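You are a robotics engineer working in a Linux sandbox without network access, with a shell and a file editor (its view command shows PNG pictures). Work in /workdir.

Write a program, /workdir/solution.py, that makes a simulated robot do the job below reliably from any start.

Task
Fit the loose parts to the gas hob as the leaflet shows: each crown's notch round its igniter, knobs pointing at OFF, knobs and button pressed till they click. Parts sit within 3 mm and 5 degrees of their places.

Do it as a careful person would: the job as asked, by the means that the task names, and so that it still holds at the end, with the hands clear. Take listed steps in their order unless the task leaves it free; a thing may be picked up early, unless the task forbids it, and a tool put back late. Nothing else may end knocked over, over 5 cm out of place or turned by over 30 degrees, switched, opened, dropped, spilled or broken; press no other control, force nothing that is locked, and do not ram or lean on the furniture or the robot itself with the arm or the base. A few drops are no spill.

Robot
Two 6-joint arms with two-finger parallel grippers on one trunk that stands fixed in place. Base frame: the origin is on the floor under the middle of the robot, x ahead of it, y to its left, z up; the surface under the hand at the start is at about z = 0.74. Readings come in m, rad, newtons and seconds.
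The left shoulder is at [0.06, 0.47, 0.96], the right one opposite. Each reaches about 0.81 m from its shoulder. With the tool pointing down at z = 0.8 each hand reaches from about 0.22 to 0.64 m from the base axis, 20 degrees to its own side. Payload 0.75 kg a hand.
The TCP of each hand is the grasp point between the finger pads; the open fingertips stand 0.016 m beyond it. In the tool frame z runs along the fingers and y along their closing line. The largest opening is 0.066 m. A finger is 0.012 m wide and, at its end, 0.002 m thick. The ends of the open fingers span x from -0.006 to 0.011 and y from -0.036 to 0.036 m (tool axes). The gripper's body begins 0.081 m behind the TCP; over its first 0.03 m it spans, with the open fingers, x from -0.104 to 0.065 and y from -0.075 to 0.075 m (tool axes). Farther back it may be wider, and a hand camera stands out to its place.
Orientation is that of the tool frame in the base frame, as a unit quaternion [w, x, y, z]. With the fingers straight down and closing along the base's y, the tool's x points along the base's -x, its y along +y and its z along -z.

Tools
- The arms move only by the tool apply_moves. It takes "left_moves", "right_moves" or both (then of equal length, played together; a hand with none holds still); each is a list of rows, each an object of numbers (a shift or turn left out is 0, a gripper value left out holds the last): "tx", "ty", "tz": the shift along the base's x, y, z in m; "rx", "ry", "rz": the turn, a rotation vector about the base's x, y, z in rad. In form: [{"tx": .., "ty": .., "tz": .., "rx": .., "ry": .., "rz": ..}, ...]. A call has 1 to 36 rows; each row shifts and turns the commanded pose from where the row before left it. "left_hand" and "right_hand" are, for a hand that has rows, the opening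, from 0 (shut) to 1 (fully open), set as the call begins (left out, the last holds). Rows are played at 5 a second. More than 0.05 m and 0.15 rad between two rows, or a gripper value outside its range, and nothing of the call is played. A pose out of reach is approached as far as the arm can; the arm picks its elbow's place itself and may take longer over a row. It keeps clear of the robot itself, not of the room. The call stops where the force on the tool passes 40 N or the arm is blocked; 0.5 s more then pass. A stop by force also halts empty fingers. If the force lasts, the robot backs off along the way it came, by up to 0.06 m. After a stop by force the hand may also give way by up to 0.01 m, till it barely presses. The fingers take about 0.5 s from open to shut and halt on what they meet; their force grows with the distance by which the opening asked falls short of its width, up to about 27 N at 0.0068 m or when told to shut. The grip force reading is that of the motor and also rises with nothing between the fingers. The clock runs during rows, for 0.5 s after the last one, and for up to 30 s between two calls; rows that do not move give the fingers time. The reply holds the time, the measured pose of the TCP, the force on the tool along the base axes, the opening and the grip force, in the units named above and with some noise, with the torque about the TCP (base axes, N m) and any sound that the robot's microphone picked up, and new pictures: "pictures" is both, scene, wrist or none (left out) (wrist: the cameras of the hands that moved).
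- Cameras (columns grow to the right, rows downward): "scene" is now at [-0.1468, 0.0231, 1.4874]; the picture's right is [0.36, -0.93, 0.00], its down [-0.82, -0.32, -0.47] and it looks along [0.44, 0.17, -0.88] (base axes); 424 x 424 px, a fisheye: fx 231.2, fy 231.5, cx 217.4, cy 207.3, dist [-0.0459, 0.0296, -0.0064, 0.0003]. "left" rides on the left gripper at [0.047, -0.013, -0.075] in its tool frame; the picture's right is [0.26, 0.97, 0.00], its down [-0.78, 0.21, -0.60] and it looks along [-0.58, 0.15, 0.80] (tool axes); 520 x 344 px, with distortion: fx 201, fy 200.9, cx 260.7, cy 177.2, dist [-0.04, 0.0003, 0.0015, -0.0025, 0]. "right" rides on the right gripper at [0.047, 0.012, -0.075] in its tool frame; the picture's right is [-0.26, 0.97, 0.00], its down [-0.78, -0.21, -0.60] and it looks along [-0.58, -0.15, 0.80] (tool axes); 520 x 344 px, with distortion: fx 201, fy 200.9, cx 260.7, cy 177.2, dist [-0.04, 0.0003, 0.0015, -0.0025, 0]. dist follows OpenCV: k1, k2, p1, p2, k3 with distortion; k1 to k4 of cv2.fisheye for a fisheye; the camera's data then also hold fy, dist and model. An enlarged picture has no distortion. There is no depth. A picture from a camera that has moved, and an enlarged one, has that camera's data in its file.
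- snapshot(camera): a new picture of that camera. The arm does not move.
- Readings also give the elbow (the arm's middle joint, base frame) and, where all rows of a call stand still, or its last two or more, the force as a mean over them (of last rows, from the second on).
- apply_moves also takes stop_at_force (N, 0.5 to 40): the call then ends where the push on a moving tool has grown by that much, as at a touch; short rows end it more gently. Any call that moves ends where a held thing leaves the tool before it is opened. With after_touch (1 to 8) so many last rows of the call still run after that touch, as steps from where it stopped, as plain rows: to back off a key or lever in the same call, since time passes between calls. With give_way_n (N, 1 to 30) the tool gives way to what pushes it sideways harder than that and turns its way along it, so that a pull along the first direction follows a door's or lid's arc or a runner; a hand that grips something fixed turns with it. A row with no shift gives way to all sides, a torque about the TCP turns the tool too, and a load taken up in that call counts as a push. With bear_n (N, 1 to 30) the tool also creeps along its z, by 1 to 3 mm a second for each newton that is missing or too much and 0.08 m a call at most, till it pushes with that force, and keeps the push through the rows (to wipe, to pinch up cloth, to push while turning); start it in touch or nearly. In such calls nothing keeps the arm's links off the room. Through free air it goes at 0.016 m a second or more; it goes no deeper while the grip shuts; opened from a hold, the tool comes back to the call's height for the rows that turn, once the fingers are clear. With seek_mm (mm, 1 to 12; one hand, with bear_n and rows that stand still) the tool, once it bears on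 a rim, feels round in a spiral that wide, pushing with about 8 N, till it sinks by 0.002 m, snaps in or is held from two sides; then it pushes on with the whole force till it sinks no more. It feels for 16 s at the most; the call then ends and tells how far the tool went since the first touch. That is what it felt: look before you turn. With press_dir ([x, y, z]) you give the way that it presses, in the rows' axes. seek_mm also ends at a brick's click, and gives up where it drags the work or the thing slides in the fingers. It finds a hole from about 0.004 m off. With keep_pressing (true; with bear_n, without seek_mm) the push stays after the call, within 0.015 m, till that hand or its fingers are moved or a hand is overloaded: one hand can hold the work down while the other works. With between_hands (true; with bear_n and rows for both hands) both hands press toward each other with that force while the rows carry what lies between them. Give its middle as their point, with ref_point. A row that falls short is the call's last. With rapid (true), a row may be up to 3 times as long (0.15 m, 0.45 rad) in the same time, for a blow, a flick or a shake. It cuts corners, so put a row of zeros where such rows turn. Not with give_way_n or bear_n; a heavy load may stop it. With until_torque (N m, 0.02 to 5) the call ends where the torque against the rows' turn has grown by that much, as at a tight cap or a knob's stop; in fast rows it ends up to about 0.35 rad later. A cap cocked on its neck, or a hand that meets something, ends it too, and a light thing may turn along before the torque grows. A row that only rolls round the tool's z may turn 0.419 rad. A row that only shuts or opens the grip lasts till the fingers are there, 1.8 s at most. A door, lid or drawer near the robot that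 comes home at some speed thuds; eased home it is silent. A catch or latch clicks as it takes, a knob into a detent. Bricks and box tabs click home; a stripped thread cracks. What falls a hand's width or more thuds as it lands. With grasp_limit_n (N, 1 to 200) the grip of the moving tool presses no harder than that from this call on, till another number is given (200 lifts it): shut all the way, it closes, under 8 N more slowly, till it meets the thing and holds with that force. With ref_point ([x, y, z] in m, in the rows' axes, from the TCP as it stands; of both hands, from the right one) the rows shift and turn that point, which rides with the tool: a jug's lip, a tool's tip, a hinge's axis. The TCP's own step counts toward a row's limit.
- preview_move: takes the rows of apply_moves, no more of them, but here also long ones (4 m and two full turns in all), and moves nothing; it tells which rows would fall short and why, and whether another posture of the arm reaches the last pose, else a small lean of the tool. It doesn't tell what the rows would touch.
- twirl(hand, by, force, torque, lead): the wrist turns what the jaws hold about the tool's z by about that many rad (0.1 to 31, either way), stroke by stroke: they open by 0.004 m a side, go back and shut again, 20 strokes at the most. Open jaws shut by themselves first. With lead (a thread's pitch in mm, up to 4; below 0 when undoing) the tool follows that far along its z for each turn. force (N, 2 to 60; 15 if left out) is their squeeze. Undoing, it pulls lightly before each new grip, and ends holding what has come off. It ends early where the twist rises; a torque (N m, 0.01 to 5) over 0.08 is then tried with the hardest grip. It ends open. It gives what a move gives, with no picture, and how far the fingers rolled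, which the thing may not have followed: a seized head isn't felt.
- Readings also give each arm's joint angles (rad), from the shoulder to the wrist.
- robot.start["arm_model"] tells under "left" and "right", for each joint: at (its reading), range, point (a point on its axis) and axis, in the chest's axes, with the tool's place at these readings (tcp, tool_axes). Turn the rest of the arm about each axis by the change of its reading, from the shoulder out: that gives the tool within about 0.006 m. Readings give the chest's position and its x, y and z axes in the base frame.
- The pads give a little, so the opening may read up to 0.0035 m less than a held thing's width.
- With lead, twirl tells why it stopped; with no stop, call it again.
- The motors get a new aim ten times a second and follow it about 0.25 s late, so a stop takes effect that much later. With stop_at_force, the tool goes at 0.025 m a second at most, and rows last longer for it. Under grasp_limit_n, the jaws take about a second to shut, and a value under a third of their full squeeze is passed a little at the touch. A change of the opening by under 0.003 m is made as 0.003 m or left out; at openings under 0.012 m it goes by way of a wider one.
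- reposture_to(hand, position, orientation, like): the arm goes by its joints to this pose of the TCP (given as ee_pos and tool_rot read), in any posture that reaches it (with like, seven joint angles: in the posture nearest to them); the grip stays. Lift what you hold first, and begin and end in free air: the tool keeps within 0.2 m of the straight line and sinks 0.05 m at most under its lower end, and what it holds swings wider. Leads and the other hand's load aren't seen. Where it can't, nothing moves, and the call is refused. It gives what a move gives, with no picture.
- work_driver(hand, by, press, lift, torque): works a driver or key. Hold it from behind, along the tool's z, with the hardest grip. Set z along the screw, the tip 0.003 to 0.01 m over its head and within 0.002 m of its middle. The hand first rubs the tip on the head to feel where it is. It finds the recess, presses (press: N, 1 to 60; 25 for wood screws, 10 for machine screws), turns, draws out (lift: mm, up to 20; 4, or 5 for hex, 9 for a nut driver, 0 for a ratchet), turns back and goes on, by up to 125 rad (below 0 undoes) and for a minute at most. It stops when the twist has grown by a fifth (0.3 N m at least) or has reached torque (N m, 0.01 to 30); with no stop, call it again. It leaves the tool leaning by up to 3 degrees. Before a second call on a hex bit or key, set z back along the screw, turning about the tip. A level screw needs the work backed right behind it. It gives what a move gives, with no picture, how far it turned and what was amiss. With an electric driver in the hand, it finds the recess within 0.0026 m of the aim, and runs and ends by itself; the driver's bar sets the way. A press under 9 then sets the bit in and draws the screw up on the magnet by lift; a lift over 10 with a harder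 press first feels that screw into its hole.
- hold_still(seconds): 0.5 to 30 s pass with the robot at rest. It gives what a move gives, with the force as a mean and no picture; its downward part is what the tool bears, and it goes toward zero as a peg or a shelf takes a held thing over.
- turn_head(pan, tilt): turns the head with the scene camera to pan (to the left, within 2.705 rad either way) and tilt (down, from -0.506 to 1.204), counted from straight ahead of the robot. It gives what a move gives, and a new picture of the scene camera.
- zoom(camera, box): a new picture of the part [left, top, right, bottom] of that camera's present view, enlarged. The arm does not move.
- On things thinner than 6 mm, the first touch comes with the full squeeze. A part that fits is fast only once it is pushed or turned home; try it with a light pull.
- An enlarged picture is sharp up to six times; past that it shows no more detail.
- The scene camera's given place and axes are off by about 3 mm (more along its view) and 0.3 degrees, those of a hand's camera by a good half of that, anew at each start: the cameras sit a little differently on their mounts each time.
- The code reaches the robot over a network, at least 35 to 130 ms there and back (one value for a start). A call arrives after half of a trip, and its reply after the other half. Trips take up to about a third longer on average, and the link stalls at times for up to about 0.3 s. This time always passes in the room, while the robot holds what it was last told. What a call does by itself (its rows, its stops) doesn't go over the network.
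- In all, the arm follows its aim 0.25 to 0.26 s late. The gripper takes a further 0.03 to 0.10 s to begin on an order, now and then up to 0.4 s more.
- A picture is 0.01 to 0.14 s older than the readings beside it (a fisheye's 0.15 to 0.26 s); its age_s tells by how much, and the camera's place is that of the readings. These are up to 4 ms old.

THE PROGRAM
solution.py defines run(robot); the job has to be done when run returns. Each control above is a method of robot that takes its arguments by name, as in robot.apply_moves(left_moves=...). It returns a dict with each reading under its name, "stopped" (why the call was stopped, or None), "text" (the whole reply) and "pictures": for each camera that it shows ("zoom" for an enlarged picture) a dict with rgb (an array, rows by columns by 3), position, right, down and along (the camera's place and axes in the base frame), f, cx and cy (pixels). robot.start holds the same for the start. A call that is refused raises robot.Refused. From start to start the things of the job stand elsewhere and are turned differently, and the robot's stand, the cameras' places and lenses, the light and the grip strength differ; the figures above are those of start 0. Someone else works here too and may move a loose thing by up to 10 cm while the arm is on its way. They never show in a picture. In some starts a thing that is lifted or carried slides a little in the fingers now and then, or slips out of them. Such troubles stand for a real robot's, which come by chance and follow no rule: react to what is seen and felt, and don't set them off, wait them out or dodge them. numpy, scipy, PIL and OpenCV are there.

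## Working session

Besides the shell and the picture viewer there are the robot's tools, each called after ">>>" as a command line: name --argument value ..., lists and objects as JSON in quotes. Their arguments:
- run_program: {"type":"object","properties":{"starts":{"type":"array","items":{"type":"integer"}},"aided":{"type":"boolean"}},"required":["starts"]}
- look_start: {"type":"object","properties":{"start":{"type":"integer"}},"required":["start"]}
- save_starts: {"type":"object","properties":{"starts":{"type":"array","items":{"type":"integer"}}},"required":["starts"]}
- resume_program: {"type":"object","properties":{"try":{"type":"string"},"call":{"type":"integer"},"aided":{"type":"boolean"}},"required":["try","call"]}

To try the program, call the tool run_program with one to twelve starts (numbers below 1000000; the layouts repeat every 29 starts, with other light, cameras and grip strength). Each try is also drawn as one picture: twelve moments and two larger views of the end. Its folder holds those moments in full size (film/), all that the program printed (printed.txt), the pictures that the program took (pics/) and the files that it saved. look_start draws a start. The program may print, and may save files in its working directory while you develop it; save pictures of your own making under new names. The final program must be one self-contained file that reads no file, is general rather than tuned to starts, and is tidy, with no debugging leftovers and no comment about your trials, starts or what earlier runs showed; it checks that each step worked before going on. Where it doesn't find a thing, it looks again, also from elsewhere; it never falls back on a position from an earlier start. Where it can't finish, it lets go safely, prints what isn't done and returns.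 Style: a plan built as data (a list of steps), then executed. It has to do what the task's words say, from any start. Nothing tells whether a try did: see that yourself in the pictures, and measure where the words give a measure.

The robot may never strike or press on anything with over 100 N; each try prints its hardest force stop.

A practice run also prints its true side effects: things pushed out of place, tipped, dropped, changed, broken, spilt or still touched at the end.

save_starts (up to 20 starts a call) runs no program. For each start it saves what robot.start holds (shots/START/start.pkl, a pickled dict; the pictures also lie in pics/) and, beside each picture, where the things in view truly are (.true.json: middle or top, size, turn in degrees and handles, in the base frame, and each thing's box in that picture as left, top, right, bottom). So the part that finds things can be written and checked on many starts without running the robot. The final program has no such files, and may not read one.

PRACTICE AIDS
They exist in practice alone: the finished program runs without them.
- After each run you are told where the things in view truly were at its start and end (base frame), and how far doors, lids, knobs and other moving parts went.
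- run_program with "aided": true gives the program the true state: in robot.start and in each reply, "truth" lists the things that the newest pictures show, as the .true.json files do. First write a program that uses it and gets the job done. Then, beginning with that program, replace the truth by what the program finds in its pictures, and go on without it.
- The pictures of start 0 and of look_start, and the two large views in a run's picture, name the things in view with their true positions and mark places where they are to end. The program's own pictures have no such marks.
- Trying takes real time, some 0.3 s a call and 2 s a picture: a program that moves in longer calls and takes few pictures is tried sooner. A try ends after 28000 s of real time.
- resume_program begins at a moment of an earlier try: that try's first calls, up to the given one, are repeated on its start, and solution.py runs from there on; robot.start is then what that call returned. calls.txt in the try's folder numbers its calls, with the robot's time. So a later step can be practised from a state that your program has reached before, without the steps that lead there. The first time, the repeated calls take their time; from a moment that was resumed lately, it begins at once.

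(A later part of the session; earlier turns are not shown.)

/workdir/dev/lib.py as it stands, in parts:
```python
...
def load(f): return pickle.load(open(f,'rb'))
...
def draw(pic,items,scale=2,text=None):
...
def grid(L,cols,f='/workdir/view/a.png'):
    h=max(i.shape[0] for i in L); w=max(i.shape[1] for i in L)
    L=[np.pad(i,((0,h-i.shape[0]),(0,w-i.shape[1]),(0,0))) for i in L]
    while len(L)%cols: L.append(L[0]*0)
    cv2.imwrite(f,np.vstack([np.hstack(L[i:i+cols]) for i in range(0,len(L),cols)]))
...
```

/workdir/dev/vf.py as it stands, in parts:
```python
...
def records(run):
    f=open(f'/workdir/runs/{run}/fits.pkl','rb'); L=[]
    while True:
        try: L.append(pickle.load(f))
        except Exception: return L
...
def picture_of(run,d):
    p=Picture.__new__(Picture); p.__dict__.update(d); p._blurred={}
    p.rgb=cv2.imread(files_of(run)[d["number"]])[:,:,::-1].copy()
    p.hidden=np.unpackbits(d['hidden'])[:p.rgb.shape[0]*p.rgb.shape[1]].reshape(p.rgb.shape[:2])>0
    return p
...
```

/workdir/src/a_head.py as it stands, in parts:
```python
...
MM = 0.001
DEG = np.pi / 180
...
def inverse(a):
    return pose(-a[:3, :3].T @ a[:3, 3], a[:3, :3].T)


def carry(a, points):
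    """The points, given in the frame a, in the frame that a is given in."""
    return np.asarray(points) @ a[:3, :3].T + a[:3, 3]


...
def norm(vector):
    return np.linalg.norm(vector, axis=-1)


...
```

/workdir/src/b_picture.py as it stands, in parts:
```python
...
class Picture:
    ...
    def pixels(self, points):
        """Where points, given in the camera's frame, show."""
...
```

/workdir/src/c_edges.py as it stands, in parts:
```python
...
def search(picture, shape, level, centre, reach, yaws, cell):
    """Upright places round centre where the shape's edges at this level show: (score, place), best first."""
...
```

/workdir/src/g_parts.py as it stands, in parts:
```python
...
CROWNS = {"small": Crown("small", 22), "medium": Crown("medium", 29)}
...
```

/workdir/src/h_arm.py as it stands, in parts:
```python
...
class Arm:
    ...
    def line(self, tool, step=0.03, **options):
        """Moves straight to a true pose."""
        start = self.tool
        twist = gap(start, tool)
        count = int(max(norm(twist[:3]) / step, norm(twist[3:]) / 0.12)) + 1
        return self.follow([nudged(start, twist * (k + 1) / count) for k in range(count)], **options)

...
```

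```bash
cd /workdir; head -8 runs/016_start11/calls.txt; ls runs/016_start11/pics | head; python3 - <<'E'
import cv2,glob,numpy as np
L=[]
for s in (11,6,2,4,7,13):
    f=sorted(glob.glob(f'/workdir/runs/016_start{s}/pics/*scene.png'))[1]
    L.append(cv2.resize(cv2.imread(f)[60:300,60:380],None,fx=1.8,fy=1.8,interpolation=cv2.INTER_CUBIC))
cv2.imwrite('/workdir/view/a.png',np.vstack([np.hstack(L[:3]),np.hstack(L[3:])]))
E
```

```text
1 3.6 s apply_moves
2 8.3 s apply_moves
3 9.5 s turn_head
4 9.7 s zoom
5 10.1 s zoom
6 12.3 s zoom
7 13.9 s zoom
8 14.4 s zoom
000_left.json
000_left.png
000_right.json
000_right.png
000_scene.json
000_scene.png
004_scene.json
004_scene.png
005_zoom.json
005_zoom.png
```

View /workdir/view/a.png

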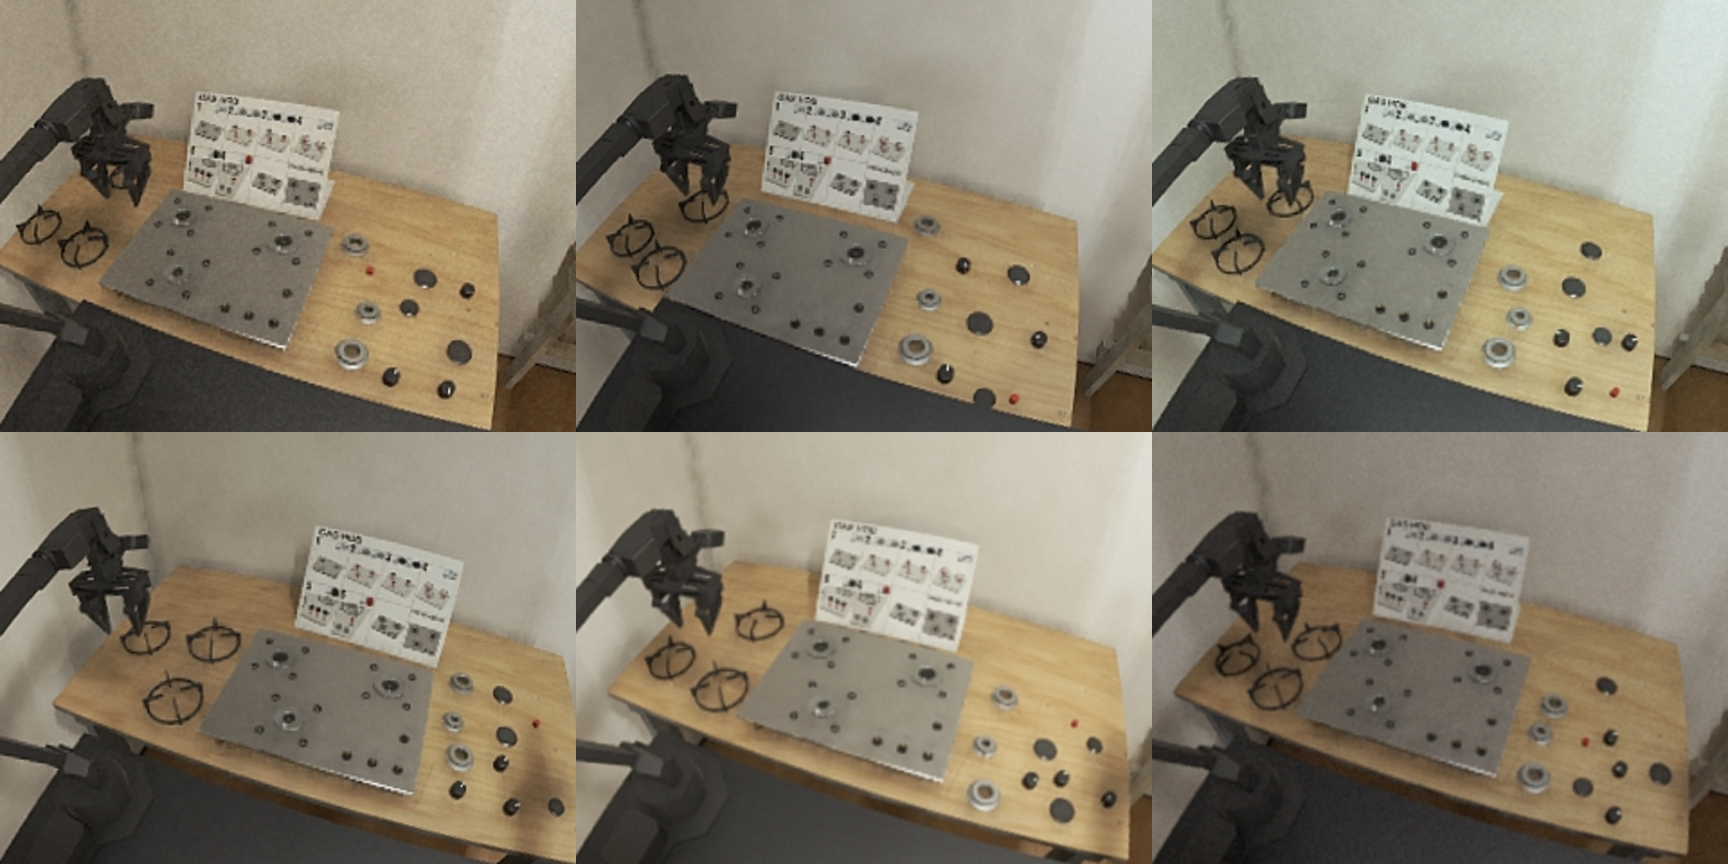

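```bash
cd /workdir; cat > dev/held.py <<'E'
import re,sys,glob,numpy as np
for f in sorted(glob.glob(f'runs/{sys.argv[1]}_start*/log.txt')):
    L=open(f).read().split('\n'); held=False; out=[]
    for l in L:
        t=l.split()
        if len(t)<2: continue
        if t[1]=='LEG': leg=t[2][0]+re.search(r'tilt (\S+)',l).group(1)
        if t[1]=='grip': held=t[2]=='0.0'; n=0
        if held and t[1]=='fit' and t[3]!='hob':
            g=np.array(re.search(r'\[(.*)\]',l).group(1).split(),float); m=float(re.search(r' m(0\.\d+)',l).group(1))
            if np.abs(g[:3]).max()>2.5 or np.abs(g[3:]).max()>3 or m<.5: print(f.split('/')[1],leg,n,l.strip())
            n+=1
E
python3 dev/held.py '01[56]' | cut -c1-110
```

```text
015_start13 l16 0 46   fit 46 small crown m0.42 n54 [1.0 0.2 0.4 -0.4 1.5 0.2]
015_start13 l16 1 46   fit 46 small crown m0.62 n78 [2.8 -0.2 -0.2 -1.8 -2.4 -1.6]
015_start13 l-0 0 219   fit 219 medium cap m0.46 n42 [0.5 0.6 -0.1 -0.9 1.0 0.0]
015_start13 r8 0 577   fit 577 spark button m0.12 n5 [0.1 0.5 0.2 -0.0 0.2 -0.0]
015_start2 r-0 0 577   fit 577 spark button m0.13 n6 [0.2 0.6 0.2 -0.1 0.3 -0.0]
015_start9 l8 1 43   fit 43 small crown m0.47 n60 [0.2 -0.0 -0.3 -0.4 -0.0 0.1]
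015_start9 l8 2 43   fit 43 small crown m0.48 n62 [0.4 -0.1 -0.3 -0.9 -0.4 3.2]
015_start9 l-20 0 869   fit 869 small cap m0.23 n17 [0.7 -0.4 -0.3 0.1 0.2 -0.0]
015_start9 l-20 1 869   fit 869 small cap m0.93 n74 [-0.4 0.4 -6.1 -0.9 -0.2 0.1]
015_start9 l-20 2 872   fit 872 small cap m0.35 n28 [-0.1 0.1 0.2 0.0 -0.0 -0.0]
015_start9 l-20 3 872   fit 872 small cap m0.88 n67 [-1.4 0.4 0.8 2.9 10.3 -0.0]
015_start9 l-10 0 2096   fit 2096 knob m0.20 n19 [0.2 -0.3 -0.2 -0.3 -0.4 -0.0]
016_start11 l8 0 52   fit 52 small crown m0.48 n62 [0.1 0.7 -1.0 -0.6 -0.6 -0.4]
016_start11 l8 1 52   fit 52 small crown m0.53 n70 [-0.0 0.9 -1.2 -1.0 -1.0 -6.0]
016_start11 l-0 0 538   fit 538 knob m0.12 n12 [-0.1 -0.1 -0.2 0.0 -0.1 -0.0]
016_start11 l-0 0 610   fit 610 knob m0.17 n17 [0.4 0.4 -0.1 -0.3 0.2 0.0]
016_start13 l16 0 47   fit 47 small crown m0.46 n58 [0.5 -1.1 0.9 0.5 1.0 0.5]
016_start13 l-0 0 691   fit 691 spark button m0.35 n14 [1.1 0.4 0.2 -0.2 0.2 0.0]
016_start2 l-0 0 568   fit 568 spark button m0.41 n18 [-0.3 -0.4 0.1 0.4 0.0 0.0]
016_start2 l-0 1 568   fit 568 spark button m0.92 n40 [1.8 -1.8 -3.1 -0.1 -0.7 0.0]
016_start4 r32 0 88   fit 88 medium crown m0.38 n59 [-0.3 -0.7 -1.3 -0.3 0.7 -0.0]
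016_start4 l8 0 116   fit 116 medium crown m0.44 n75 [1.3 0.7 -0.8 -0.7 0.9 -0.1]
016_start4 l8 1 116   fit 116 medium crown m0.66 n111 [1.0 1.1 -2.7 0.2 3.1 -0.0]
016_start4 r40 0 159   fit 159 medium crown m0.29 n50 [0.4 -0.5 -0.8 1.1 0.1 -0.2]
016_start4 r40 1 159   fit 159 medium crown m0.40 n71 [1.0 -0.5 -1.8 0.6 0.6 3.3]
016_start4 r-30 0 198   fit 198 small cap m0.49 n38 [-0.9 0.7 -0.6 -0.5 -0.4 0.0]
016_start4 r-30 1 198   fit 198 small cap m0.77 n60 [-0.4 0.9 -1.8 1.5 -4.6 0.1]
016_start4 r24 0 261   fit 261 medium cap m0.33 n30 [-0.1 -0.2 -0.8 1.7 -0.4 -0.0]
016_start4 r24 1 261   fit 261 medium cap m0.70 n65 [1.3 0.2 -3.4 0.5 -0.1 -0.0]
016_start4 r40 0 325   fit 325 medium cap m0.31 n27 [0.3 -0.3 0.2 0.1 -1.3 0.0]
016_start4 l32 0 440   fit 440 pan support m0.35 n77 [-0.7 0.2 -0.2 0.2 0.3 -0.0]
016_start4 l32 1 440   fit 440 pan support m0.79 n186 [-1.9 1.3 -3.9 3.1 3.2 -0.0]
016_start4 r-0 0 477   fit 477 knob m0.31 n31 [0.8 0.2 0.6 -0.5 0.6 0.3]
016_start4 r-0 1 477   fit 477 knob m0.78 n78 [2.4 0.6 -0.7 -0.2 -0.4 4.5]
016_start4 r8 0 520   fit 520 knob m0.14 n14 [0.0 0.1 0.2 -0.3 0.2 0.0]
016_start4 r8 0 597   fit 597 spark button m0.13 n6 [0.3 -0.3 0.0 -0.1 0.1 -0.0]
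016_start6 l-0 0 85   fit 85 medium crown m0.14 n25 [-0.5 0.1 -0.1 -0.0 -0.2 -0.3]
016_start6 l-0 1 85   fit 85 medium crown m0.24 n43 [-2.5 -0.0 -1.9 0.1 -0.6 -7.2]
016_start6 l-0 0 376   fit 376 pan support m0.21 n34 [-0.5 0.3 -0.1 -0.8 -0.4 0.2]
016_start6 l-0 1 376   fit 376 pan support m0.86 n128 [4.4 -3.5 3.0 -3.8 -4.5 0.1]
016_start7 l-0 0 416   fit 416 pan support m0.25 n43 [-1.9 1.5 0.3 -0.7 -0.9 -0.4]
016_start7 l-0 1 416   fit 416 pan support m0.80 n140 [-4.1 3.5 -5.2 4.9 5.4 -0.1]
016_start7 r24 0 661   fit 661 spark button m0.24 n12 [-0.9 0.5 0.1 -0.4 -0.5 0.0]
```

```bash
cd /workdir; python3 - <<'E'
import json,numpy as np
T=json.load(open(f'/workdir/shots/0/pics/000_scene.true.json'))
print(T.keys())
seen=set()
for t in T['things']:
    if t['name'] not in seen: print({k:v for k,v in t.items() if k!='box'})
    seen.add(t['name'])
E
grep -h CHECK runs/016*/log.txt | awk '{$1="";print}' | sed 's/CHECK//; s/True//' | sort | awk '{print}' | cut -c1-70 | pr -2 -t -w 140
```

```text
dict_keys(['time_s', 'things'])
{'name': 'medium burner crown', 'centre': [0.565, -0.045, 0.751], 'size': [0.073, 0.073, 0.023], 'yaw': -83.0, 'tilt': 0, 'foot_top_z': [0.74, 0.763]}
{'name': 'medium burner cap', 'centre': [0.379, -0.324, 0.746], 'size': [0.062, 0.062, 0.012], 'yaw': -61.0, 'tilt': 0, 'foot_top_z': [0.74, 0.752]}
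{'name': 'pan support', 'centre': [0.342, 0.635, 0.763], 'size': [0.143, 0.143, 0.046], 'yaw': -93.0, 'tilt': 0, 'foot_top_z': [0.74, 0.786]}
{'name': 'small burner crown', 'centre': [0.455, -0.009, 0.751], 'size': [0.059, 0.059, 0.023], 'yaw': -142.0, 'tilt': 0, 'foot_top_z': [0.74, 0.763]}
{'name': 'small burner cap', 'centre': [0.358, -0.126, 0.746], 'size': [0.048, 0.048, 0.012], 'yaw': -170.0, 'tilt': 0, 'foot_top_z': [0.74, 0.752]}
{'name': 'hob knob', 'centre': [0.274, -0.134, 0.752], 'size': [0.036, 0.036, 0.024], 'yaw': -26.0, 'tilt': 0, 'foot_top_z': [0.74, 0.764]}
{'name': 'spark button cap', 'centre': [0.475, -0.154, 0.748], 'size': [0.018, 0.018, 0.016], 'yaw': 39.0, 'tilt': 0, 'foot_top_z': [0.74, 0.756]}
{'name': 'gas hob', 'centre': [0.44, 0.3, 0.773], 'size': [0.48, 0.37, 0.067], 'yaw': -90.0, 'tilt': 0, 'foot_top_z': [0.74, 0.807]}
  front cap  [-0.0 -0.3 -1.7 0.1 -0.1 60.0]			      	rear left crown	 [-0.9 -0.6 -0.3 0.5 -0.4 -1.0]
  front cap  [-0.7 1.1 -1.6 -0.2 1.4 105.0]			      	rear left crown	 [-1.6 -0.2 -0.3 -0.2 -0.4 -0.2]
  front cap  [-1.3 0.3 -1.1 0.6 0.8 60.0]			      	rear left crown	 [-1.6 -0.3 0.3 -0.3 0.2 0.0]
  front cap  [-1.5 1.4 1.3 -1.1 0.5 165.0]			      	rear left crown	 [0.1 -2.1 4.6 1.3 0.4 2.2]
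  front cap  [0.4 -0.2 1.0 0.1 0.3 -30.0]			      	rear left crown	 [0.3 -0.0 -1.5 0.0 -0.7 0.5]
  front cap  [1.0 0.2 -1.5 -0.5 -0.8 75.0]			      	rear left pan support  [-0.8 -1.5 2.8 -0.2 0.0 -0.7]
  front crown  [-0.0 0.2 -0.2 -0.6 -0.5 2.1]			      	rear left pan support  [-1.0 -0.4 2.7 -0.0 0.1 -0.2]
  front crown  [-0.5 0.5 0.8 -0.3 -0.2 0.4]			      	rear left pan support  [-1.4 2.5 3.2 0.3 0.3 179.9]
  front crown  [-1.1 0.0 0.0 -0.3 -0.3 0.1]			      	rear left pan support  [0.1 -0.0 3.0 -0.2 -0.0 -90.1]
  front crown  [0.3 0.3 0.2 -0.4 -0.3 -1.2]			      	rear left pan support  [0.3 -1.2 -1.1 -2.9 0.2 -2.3]
  front crown  [0.9 -1.2 0.4 -0.7 1.8 0.1]			      	rear left pan support  [0.4 0.9 2.0 -0.1 0.2 179.8]
  front pan support  [-0.8 0.1 2.1 -0.1 -0.1 -89.6]		      	rear right cap	[-0.0 0.5 -1.1 1.2 0.1 105.0]
  front pan support  [-1.5 1.3 2.2 -0.1 -0.0 -90.4]		      	rear right cap	[-1.0 -0.9 -1.7 0.8 0.3 60.0]
  front pan support  [0.2 -0.8 3.4 -0.2 0.4 -90.2]		      	rear right cap	[0.0 -0.2 0.0 0.3 -0.2 15.0]
  front pan support  [0.2 0.8 2.5 -0.3 -0.1 -90.2]		      	rear right cap	[0.4 -1.4 -0.3 -1.5 -0.3 75.0]
  front pan support  [0.5 1.3 2.9 0.3 0.4 180.0]		      	rear right cap	[0.5 -1.0 -1.9 -0.1 -0.2 44.9]
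  front pan support  [0.6 -1.1 2.6 -0.2 -0.0 -90.0]		      	rear right crown  [-1.2 0.4 -0.5 0.5 -0.3 0.4]
  left knob  [0.3 0.0 -1.0 -0.0 -0.5 0.4]			      	rear right crown  [-1.3 0.4 0.3 -0.7 0.2 0.2]
  left knob  [0.4 0.1 -0.1 -0.1 -0.3 -0.7]			      	rear right crown  [-1.6 1.0 -0.2 -0.2 -0.5 -0.4]
  left knob  [0.4 0.3 -0.8 0.6 -0.1 0.6]			      	rear right pan support	[-0.2 0.2 1.4 0.1 0.2 179.8]
  left knob  [0.4 0.3 -1.1 -0.3 -0.5 0.6]			      	rear right pan support	[-0.5 1.1 2.6 0.0 0.1 179.7]
  left knob  [0.5 1.2 -0.5 0.1 -0.8 0.3]			      	rear right pan support	[-0.9 2.9 3.2 0.3 0.2 179.9]
  left knob  [0.6 0.2 -0.4 -0.4 -0.2 -0.7]			      	rear right pan support	[-1.0 2.1 3.3 -0.1 -0.1 -89.7]
  middle knob  [-0.1 0.3 -0.6 -0.2 -0.3 -0.1]			      	rear right pan support	[0.1 -0.1 2.9 -0.1 -0.1 -90.0]
  middle knob  [-0.4 0.2 0.8 0.5 -0.1 0.2]			      	right knob  [-0.2 -0.0 0.6 0.1 -0.2 4.9]
  middle knob  [0.1 -0.1 -0.8 0.1 -0.5 0.4]			      	right knob  [-0.5 -0.7 2.1 0.1 -0.1 -0.0]
  middle knob  [0.2 -0.1 -0.3 -0.1 -0.5 -0.4]			      	right knob  [-0.5 -1.1 1.1 0.0 -0.0 5.6]
  middle knob  [0.2 0.2 -0.9 -0.2 -0.5 0.6]			      	right knob  [0.1 0.3 -0.2 0.1 -0.4 0.1]
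  middle knob  [0.2 0.3 0.3 -0.2 -0.3 -1.6]			      	right knob  [0.1 0.3 -0.6 0.5 -0.5 -1.5]
  rear left cap	 [-0.4 0.9 -1.9 -0.2 0.2 135.0]			      	right knob  [0.2 -0.1 -1.1 -0.2 -0.5 -2.2]
  rear left cap	 [0.1 0.9 -1.8 -0.4 -0.2 60.0]			      	spark button  [-0.0 0.0 -0.5 -0.2 0.2 -120.0]
  rear left cap	 [0.2 0.3 -1.4 -0.2 -0.4 150.0]			      	spark button  [-0.2 -0.2 0.4 -0.9 -0.2 165.0]
  rear left cap	 [0.3 0.1 -0.8 0.4 0.6 90.0]			      	spark button  [-0.3 -0.2 1.0 0.2 0.4 75.0]
  rear left cap	 [0.4 -0.1 -2.3 0.7 0.4 74.9]			      	spark button  [-0.4 0.4 0.1 -0.2 0.6 30.0]
  rear left cap	 [0.5 -0.5 -0.3 1.0 1.3 0.0]			      	spark button  [0.3 0.5 -0.6 0.0 0.1 30.0]
  rear left crown  [-0.8 0.8 0.3 -0.3 0.5 0.1]			      	spark button  [0.8 0.7 0.5 0.1 -0.1 60.0]
```

```bash
cd /workdir; cat dev/bundle.py dev/t17.py dev/x1.py | cut -c1-220; python3 - <<'E'
import pickle
d=pickle.load(open('/workdir/shots/0/start.pkl','rb')); print(d.keys()); print(d['text'][:1500])
E
```

```text
def bundle(views,fn,par,free,reaches=(4,3,2,2,1.5,1.5),verbose=True,psig=3.0):
    """views: dicts pics,key,arg ; places[key]=dict(place,expected,cov). par in mm."""
    views,places=views
    keys=list(places); n=len(free); N=n+6*len(keys); p0=dict(par)
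    for reach in reaches:
        E=[]
        cache={}
        for v in views:
            a=v.get('arg')
            if a not in cache:
                sh=fn(par,a); base=sh.rows.copy(); D=[]
                for f in free:
                    q=dict(par); q[f]+=1e-5; r=fn(q,a).rows
                    D.append((r[:,:3]-base[:,:3])/1e-5 if len(r)==len(base) else base[:,:3]*0)
                sh.rows=np.c_[base,np.arange(len(base))]; cache[a]=sh,np.array(D).reshape(n,len(base),3)
            sh,D=cache[a]; pl=places[v['key']]['place']; k=keys.index(v['key'])
            for pic in v['pics']:
                rows=visible_edges(pic,sh,pl)
                if len(rows)==0: continue
                J,miss,w,_=edge_equations(pic,sh,pl,reach)
                idx=rows[:,14].astype(int)
                G=np.einsum('fij,ij->if',D[:,idx]@pl[:3,:3].T,J[:,:3])
                E.append((np.r_[np.arange(n),n+6*k+np.arange(6)],np.c_[G,J],miss,w,v))
        x=np.zeros(N)
        for scale in (reach/2,reach/3,reach/4):
            H=np.zeros((N,N)); g=np.zeros(N)
            for i,f in enumerate(free): H[i,i]=1/psig**2; g[i]=-(par[f]-p0[f])/psig**2
            for k,key in enumerate(keys):
                P=places[key]; S=np.linalg.inv(P['cov']); s=slice(n+6*k,n+6*k+6); H[s,s]+=S; g[s]-=S@gap(P['expected'],P['place'])
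            for ix,J,miss,w,v in E:
                t=w/(1+((miss-J@x[ix])/scale)**2)**2/(3*scale)**2
                H[np.ix_(ix,ix)]+=J.T@(t[:,None]*J); g[ix]+=J.T@(t*miss)
            x=np.linalg.solve(H,g)
        for i,f in enumerate(free): par[f]+=x[i]
        for k,key in enumerate(keys): places[key]['place']=nudged(places[key]['place'],x[n+6*k:n+6*k+6])
    C=np.linalg.inv(H)
    m=np.concatenate([np.abs(e[2])[e[3]>.3] for e in E])
    if verbose: print(' '.join('%s=%.2f(%.2f)'%(f,par[f],np.sqrt(C[i,i])) for i,f in enumerate(free)),'| median miss %.2f, <1px %.2f'%(np.median(m),np.mean(m<1)))
    return par
import sys; sys.argv=sys.argv[:1]
__name__='x'
exec(open('dev/t16.py').read())
for s in range(29):
    room,arms=world(s)
    for p in room.parts:
        d=[norm(p.place[:2,3]-a.kinematics.shoulder[:2]) for a in arms]
        T=Terrain(room,without=p); c=[grasp_costs(a,p.kind,p.place,T,p.kind.approach) for a in arms]
        if min(x.min() for x in c)>3: print(s,p.kind.name,p.place[:2,3],(p.place[:2,3]-room.hob[:2,3]).round(3),np.round(d,3),[round(x.min(),1) for x in c],[np.isfinite(x).sum() for x in c])
for s in (2,4,13):
    room,arms=world(s); print(s,[(p.kind.name,*p.place[:2,3].round(2).tolist()) for p in room.parts])
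    room.parts=[]; T=Terrain(room)
    for kind,seat in STEPS[:6]: print(kind.name,[np.round(grasp_costs(a,kind,room.hob@seat,T,kind.release).min(),1) for a in arms])
_chk = Job.check
def _chk2(self, arm, part, step):
    r = _chk(self, arm, part, step)
    if part.kind is SUPPORT and 'front' in step.name:
        t = part.place[:3, 3]; d = unit((t - arm.kinematics.shoulder) * [1, 1, 0])
        feet = [t + SOCKET_SPAN * np.array([a, b, 0]) for a in (1, -1) for b in (1, -1)]
        f = min(feet, key=lambda f: f @ d); rot = tool_rotation(np.arctan2(d[1], d[0]) + 0.5, 0.6)
        eye = f - 0.14 * rot @ SIGHT; T = pose(eye - rot @ arm.mount[:3, 3], rot)
        if np.isfinite(posture_costs(arm, T[None])[0]):
            self.travel(arm, T); p = arm.look(surroundings(pose(f), .02, .02)); LOG('FOOT', p.number)
    return r
Job.check = _chk2
dict_keys(['stopped', 'text', 'clock', 'left_ee_pos', 'left_tool_rot', 'left_ft_force', 'left_ft_torque', 'left_grip_width', 'left_finger_force', 'left_joint angles', 'left_elbow', 'right_ee_pos', 'right_tool_rot', 'right_ft_force', 'right_ft_torque', 'right_grip_width', 'right_finger_force', 'right_joint angles', 'right_elbow', 'chest position', 'chest axes', 'head pan, tilt', 'pictures', 'arm_model'])
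clock: 0.0
left_ee_pos: [0.2704, 0.1024, 1.0781]
left_tool_rot: [-0.004, 0.002, 1.0, 0.007]
left_ft_force: [0.1, 0.5, 0.2]
left_ft_torque: [0.01, 0.06, 0.01]
left_grip_width: 0.0659
left_finger_force: 0.0
left_joint angles: [1.051, 0.243, 0.0, 1.192, 0.0, 1.724, 1.047]
left_elbow: [0.124, 0.357, 1.2371]
right_ee_pos: [0.313, -0.1634, 1.057]
right_tool_rot: [-0.004, -0.002, 1.0, -0.006]
right_ft_force: [0.2, -0.5, 0.1]
right_ft_torque: [0.0, 0.0, -0.02]
right_grip_width: 0.0659
right_finger_force: 0.0
right_joint angles: [0.88, 0.14, 0.0, 1.403, 0.0, 1.613, 0.876]
right_elbow: [0.1241, -0.392, 1.249]
chest position: [0.0, 0.0, 0.96]
chest axes: [[1.0, 0.0, 0.0], [0.0, 1.0, 0.0], [0.0, 0.0, 1.0]]
head pan, tilt: [0.367, 1.079]
```

```bash
cd /workdir; cat > dev/t19.py <<'E'
__name__='x'
exec(open('/workdir/dev/vf.py').read())
L=[]
for run in sorted(os.listdir('runs')):
    if not run.startswith('016'): continue
    for r in records(run):
        if 'cap' in r['shape'] and r['pics'][0]['name']=='zoom' and norm(r['place'][:3,3])<.15 and r['matched']>.45:
            eye=inverse(r['place'])[:3,3]; L.append((np.degrees(np.arccos(eye[2]/norm(eye))),run,r))
L.sort(key=lambda x:-x[0]); print([(round(a),run[9:],r['pics'][0]['number'],round(r['matched'],2)) for a,run,r in L])
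I=[]
for a,run,r in [L[i] for i in (0,1,3,6,10,16,25,40,len(L)-3)]:
    p=picture_of(run,r['pics'][0]); p.rgb=(255*(p.rgb/255.)**.75).astype(np.uint8)
    I.append(draw(p,[],1.1,'%d %s %s'%(a,run[4:],p.number)))
grid(I,3)
E
rm -f view/a.png; python3 dev/t19.py
```

```text
[(61, '13', 318, np.float64(0.5)), (60, '13', 318, np.float64(0.81)), (59, '4', 325, np.float64(0.73)), (59, '4', 332, np.float64(0.79)), (53, '13', 307, np.float64(0.55)), (53, '4', 314, np.float64(0.55)), (53, '4', 308, np.float64(0.57)), (47, '4', 261, np.float64(0.7)), (47, '7', 342, np.float64(0.6)), (46, '11', 272, np.float64(0.6)), (46, '7', 348, np.float64(0.66)), (42, '13', 347, np.float64(0.72)), (42, '13', 343, np.float64(0.77)), (42, '4', 283, np.float64(0.56)), (42, '6', 201, np.float64(0.64)), (41, '6', 244, np.float64(0.69)), (41, '6', 193, np.float64(0.72)), (40, '11', 261, np.float64(0.68)), (40, '4', 249, np.float64(0.61)), (40, '7', 218, np.float64(0.62)), (40, '7', 329, np.float64(0.55)), (39, '7', 222, np.float64(0.72)), (39, '2', 202, np.float64(0.69)), (39, '4', 287, np.float64(0.67)), (34, '6', 234, np.float64(0.51)), (34, '13', 332, np.float64(0.75)), (34, '2', 194, np.float64(0.76)), (33, '4', 276, np.float64(0.63)), (33, '7', 209, np.float64(0.61)), (33, '6', 182, np.float64(0.8)), (32, '7', 280, np.float64(0.66)), (32, '7', 284, np.float64(0.64)), (32, '11', 153, np.float64(0.65)), (28, '2', 172, np.float64(0.81)), (28, '2', 176, np.float64(0.79)), (28, '7', 185, np.float64(0.83)), (27, '7', 270, np.float64(0.85)), (27, '11', 145, np.float64(0.73)), (27, '13', 172, np.float64(0.64)), (27, '11', 179, np.float64(0.79)), (27, '4', 230, np.float64(0.81)), (27, '11', 183, np.float64(0.81)), (27, '2', 149, np.float64(0.82)), (27, '13', 197, np.float64(0.85)), (26, '6', 274, np.float64(0.81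)), (26, '4', 226, np.float64(0.8)), (26, '7', 255, np.float64(0.83)), (26, '13', 230, np.float64(0.86)), (26, '13', 201, np.float64(0.81)), (26, '13', 254, np.float64(0.83)), (26, '2', 223, np.float64(0.83)), (26, '2', 227, np.float64(0.8)), (26, '7', 314, np.float64(0.85)), (26, '11', 235, np.float64(0.78)), (26, '13', 258, np.float64(0.76)), (25, '6', 270, np.float64(0.8)), (25, '11', 301, np.float64(0.77)), (25, '11', 296, np.float64(0.74)), (25, '11', 239, np.float64(0.77)), (25, '11', 208, np.float64(0.84)), (23, '13', 166, np.float64(0.82)), (22, '2', 214, np.float64(0.83)), (22, '13', 183, np.float64(0.88)), (22, '7', 172, np.float64(0.83)), (22, '2', 137, np.float64(0.83)), (22, '13', 245, np.float64(0.88)), (22, '4', 215, np.float64(0.81)), (22, '2', 162, np.float64(0.67)), (22, '13', 218, np.float64(0.79)), (22, '7', 243, np.float64(0.83)), (21, '7', 303, np.float64(0.79)), (21, '6', 260, np.float64(0.89)), (21, '11', 222, np.float64(0.75)), (21, '11', 199, np.float64(0.86)), (21, '11', 288, np.float64(0.81)), (20, '11', 169, np.float64(0.6)), (11, '6', 159, np.float64(0.73)), (9, '6', 154, np.float64(0.84)), (9, '4', 198, np.float64(0.77)), (8, '6', 144, np.float64(0.88)), (7, '4', 198, np.float64(0.49)), (6, '4', 189, np.float64(0.84))]
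```

View /workdir/view/a.png

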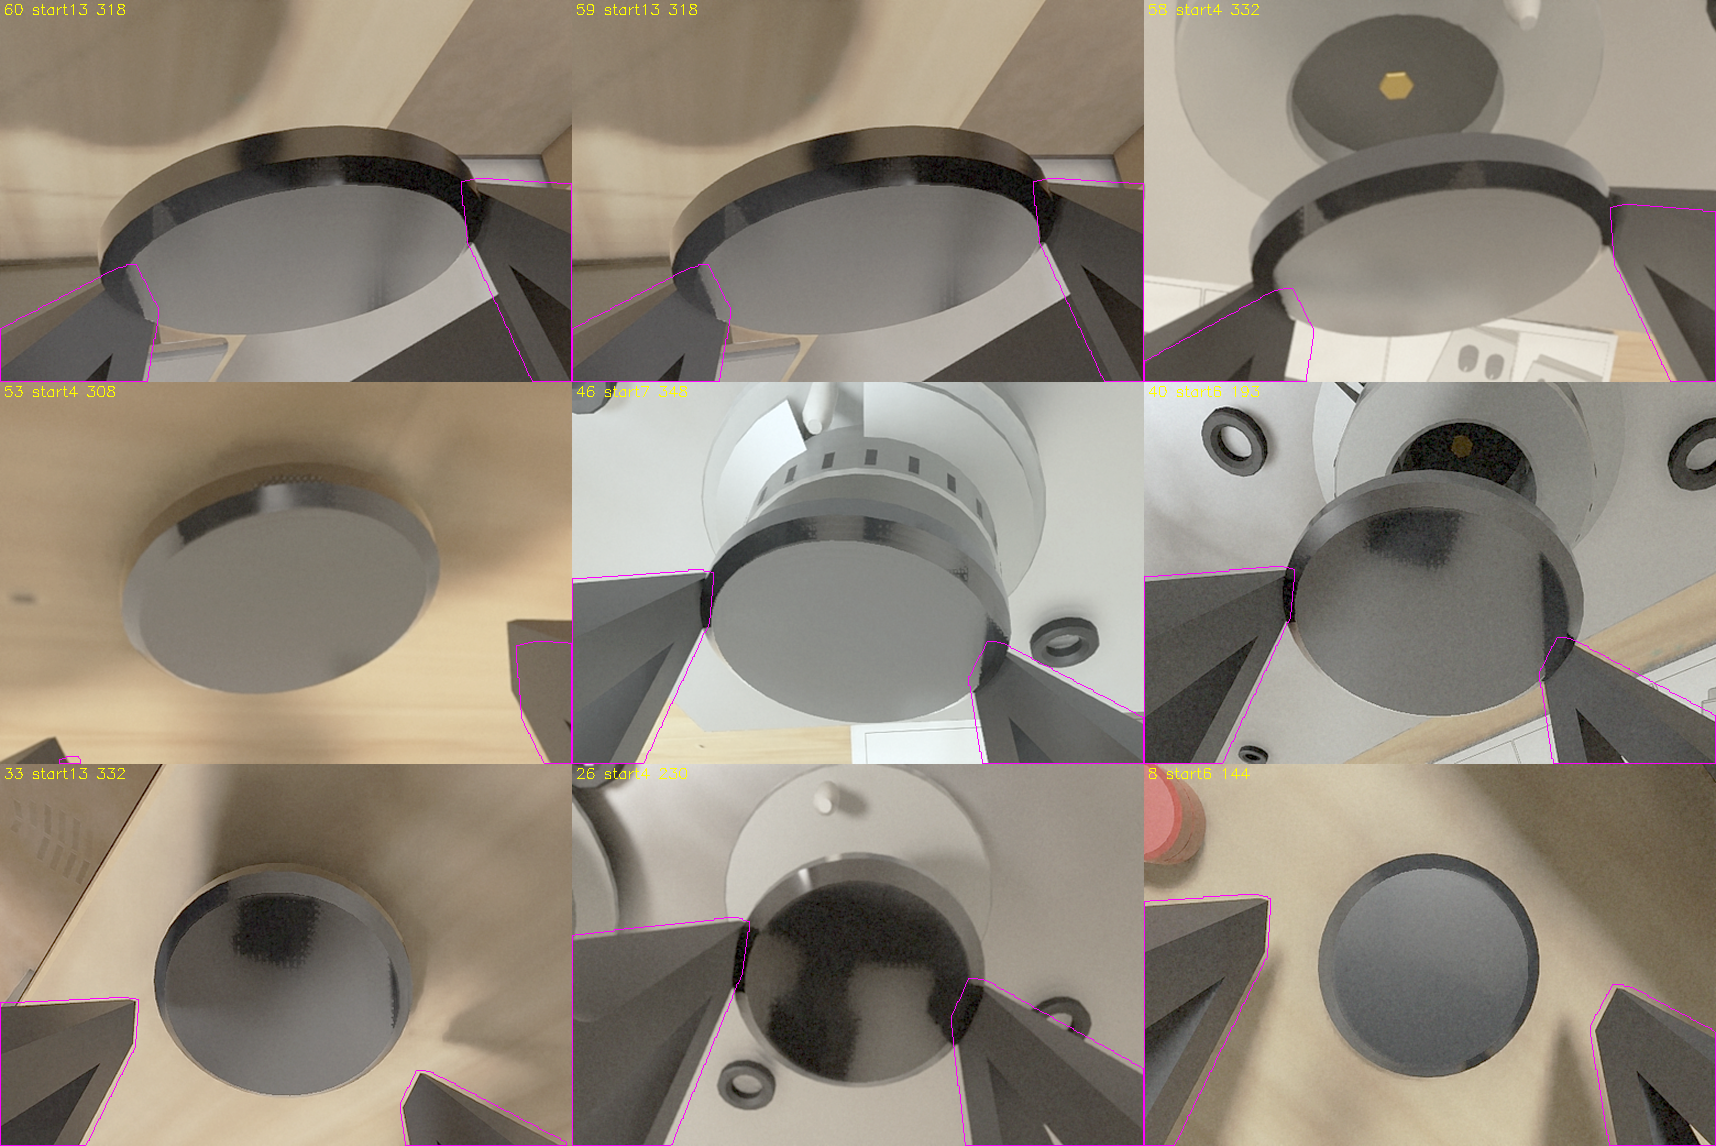

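```bash
cd /workdir; cat > dev/t19.py <<'E'
__name__='x'
exec(open('/workdir/dev/vf.py').read())
I=[]
for name,ix in (('small crown',(0,4,-6)),('medium crown',(0,3,12)),('knob',(0,12)),('spark button',(1,))):
  L=[]
  for run in sorted(os.listdir('runs')):
    if not run.startswith('016'): continue
    for r in records(run):
        if name==r['shape'] and r['pics'][0]['name']=='zoom' and norm(r['place'][:3,3])<.13 and r['matched']>.4:
            eye=inverse(r['place'])[:3,3]; L.append((np.degrees(np.arccos(eye[2]/norm(eye))),run,r))
  L.sort(key=lambda x:-x[0])
  for a,run,r in [L[i] for i in ix]:
    p=picture_of(run,r['pics'][0]); p.rgb=(255*(p.rgb/255.)**.9).astype(np.uint8)
    I.append(draw(p,[],1.1,'%d %s %s'%(a,run[4:],p.number)))
grid(I,3)
E
rm -f view/a.png; python3 dev/t19.py
```

```text
(no output)
```

View /workdir/view/a.png

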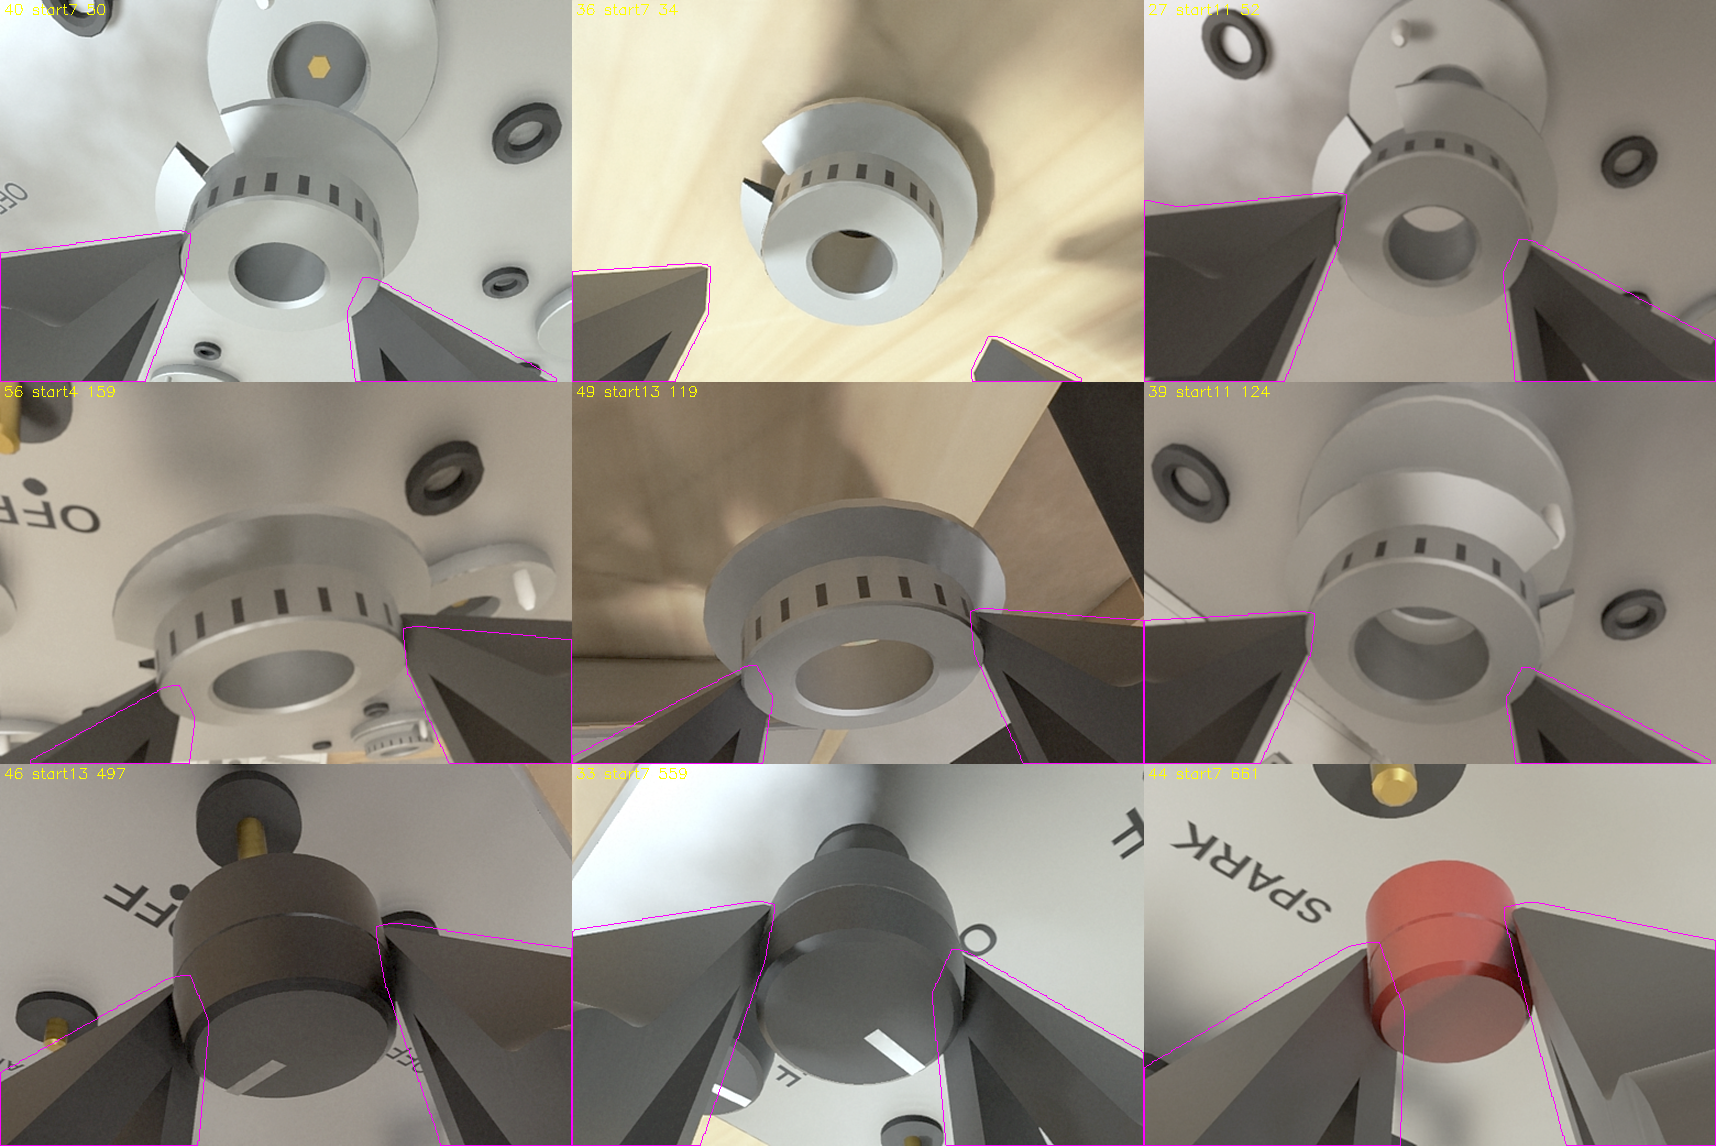

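```bash
cd /workdir; cat > dev/t20.py <<'E'
__name__='x'
exec(open('/workdir/dev/vf.py').read())
I=[]
for kind,body in ((CROWNS['small'],22),(CROWNS['medium'],29)):
  n=0
  for run in sorted(os.listdir('runs')):
    if not run[:3] in('015','016'): continue
    k=0
    for r in records(run):
        if kind.name==r['shape'] and r['pics'][0]['name']=='zoom' and norm(r['place'][:3,3])<.15 and r['matched']>.6 and 'mark' in r['note']:
            eye=inverse(r['place'])[:3,3]
            if abs(np.arctan2(eye[1],eye[0]))>.7 or np.degrees(np.arccos(eye[2]/norm(eye)))<22 or k>=1: continue
            k+=1
            p=picture_of(run,r['pics'][0])
            a=np.arange(-90,90,.125)*DEG
            prof=np.vstack([np.linspace([body+10,7.7],[body,11.5],40),np.linspace([body,11.5],[body,22.5],44)])*MM
            P=np.stack([prof[:,:1]*np.cos(a),prof[:,:1]*np.sin(a),prof[:,1:]+0*a],-1)
            u=np.float32(p.pixels(carry(r['place'],P)))
            im=cv2.remap(np.ascontiguousarray(p.rgb[:,:,::-1]),u[...,0],u[...,1],cv2.INTER_CUBIC)
            for d in range(-90,90,10): cv2.line(im,((d+90)*8,0),((d+90)*8,6 if d else 14),(0,0,255))
            cv2.putText(im,'%s %s %s'%(kind.name,run,p.number),(3,24),0,.45,(0,255,255),1)
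            I.append(im)
grid(I,1)
E
rm -f view/a.png; python3 dev/t20.py
```

```text
(no output)
```

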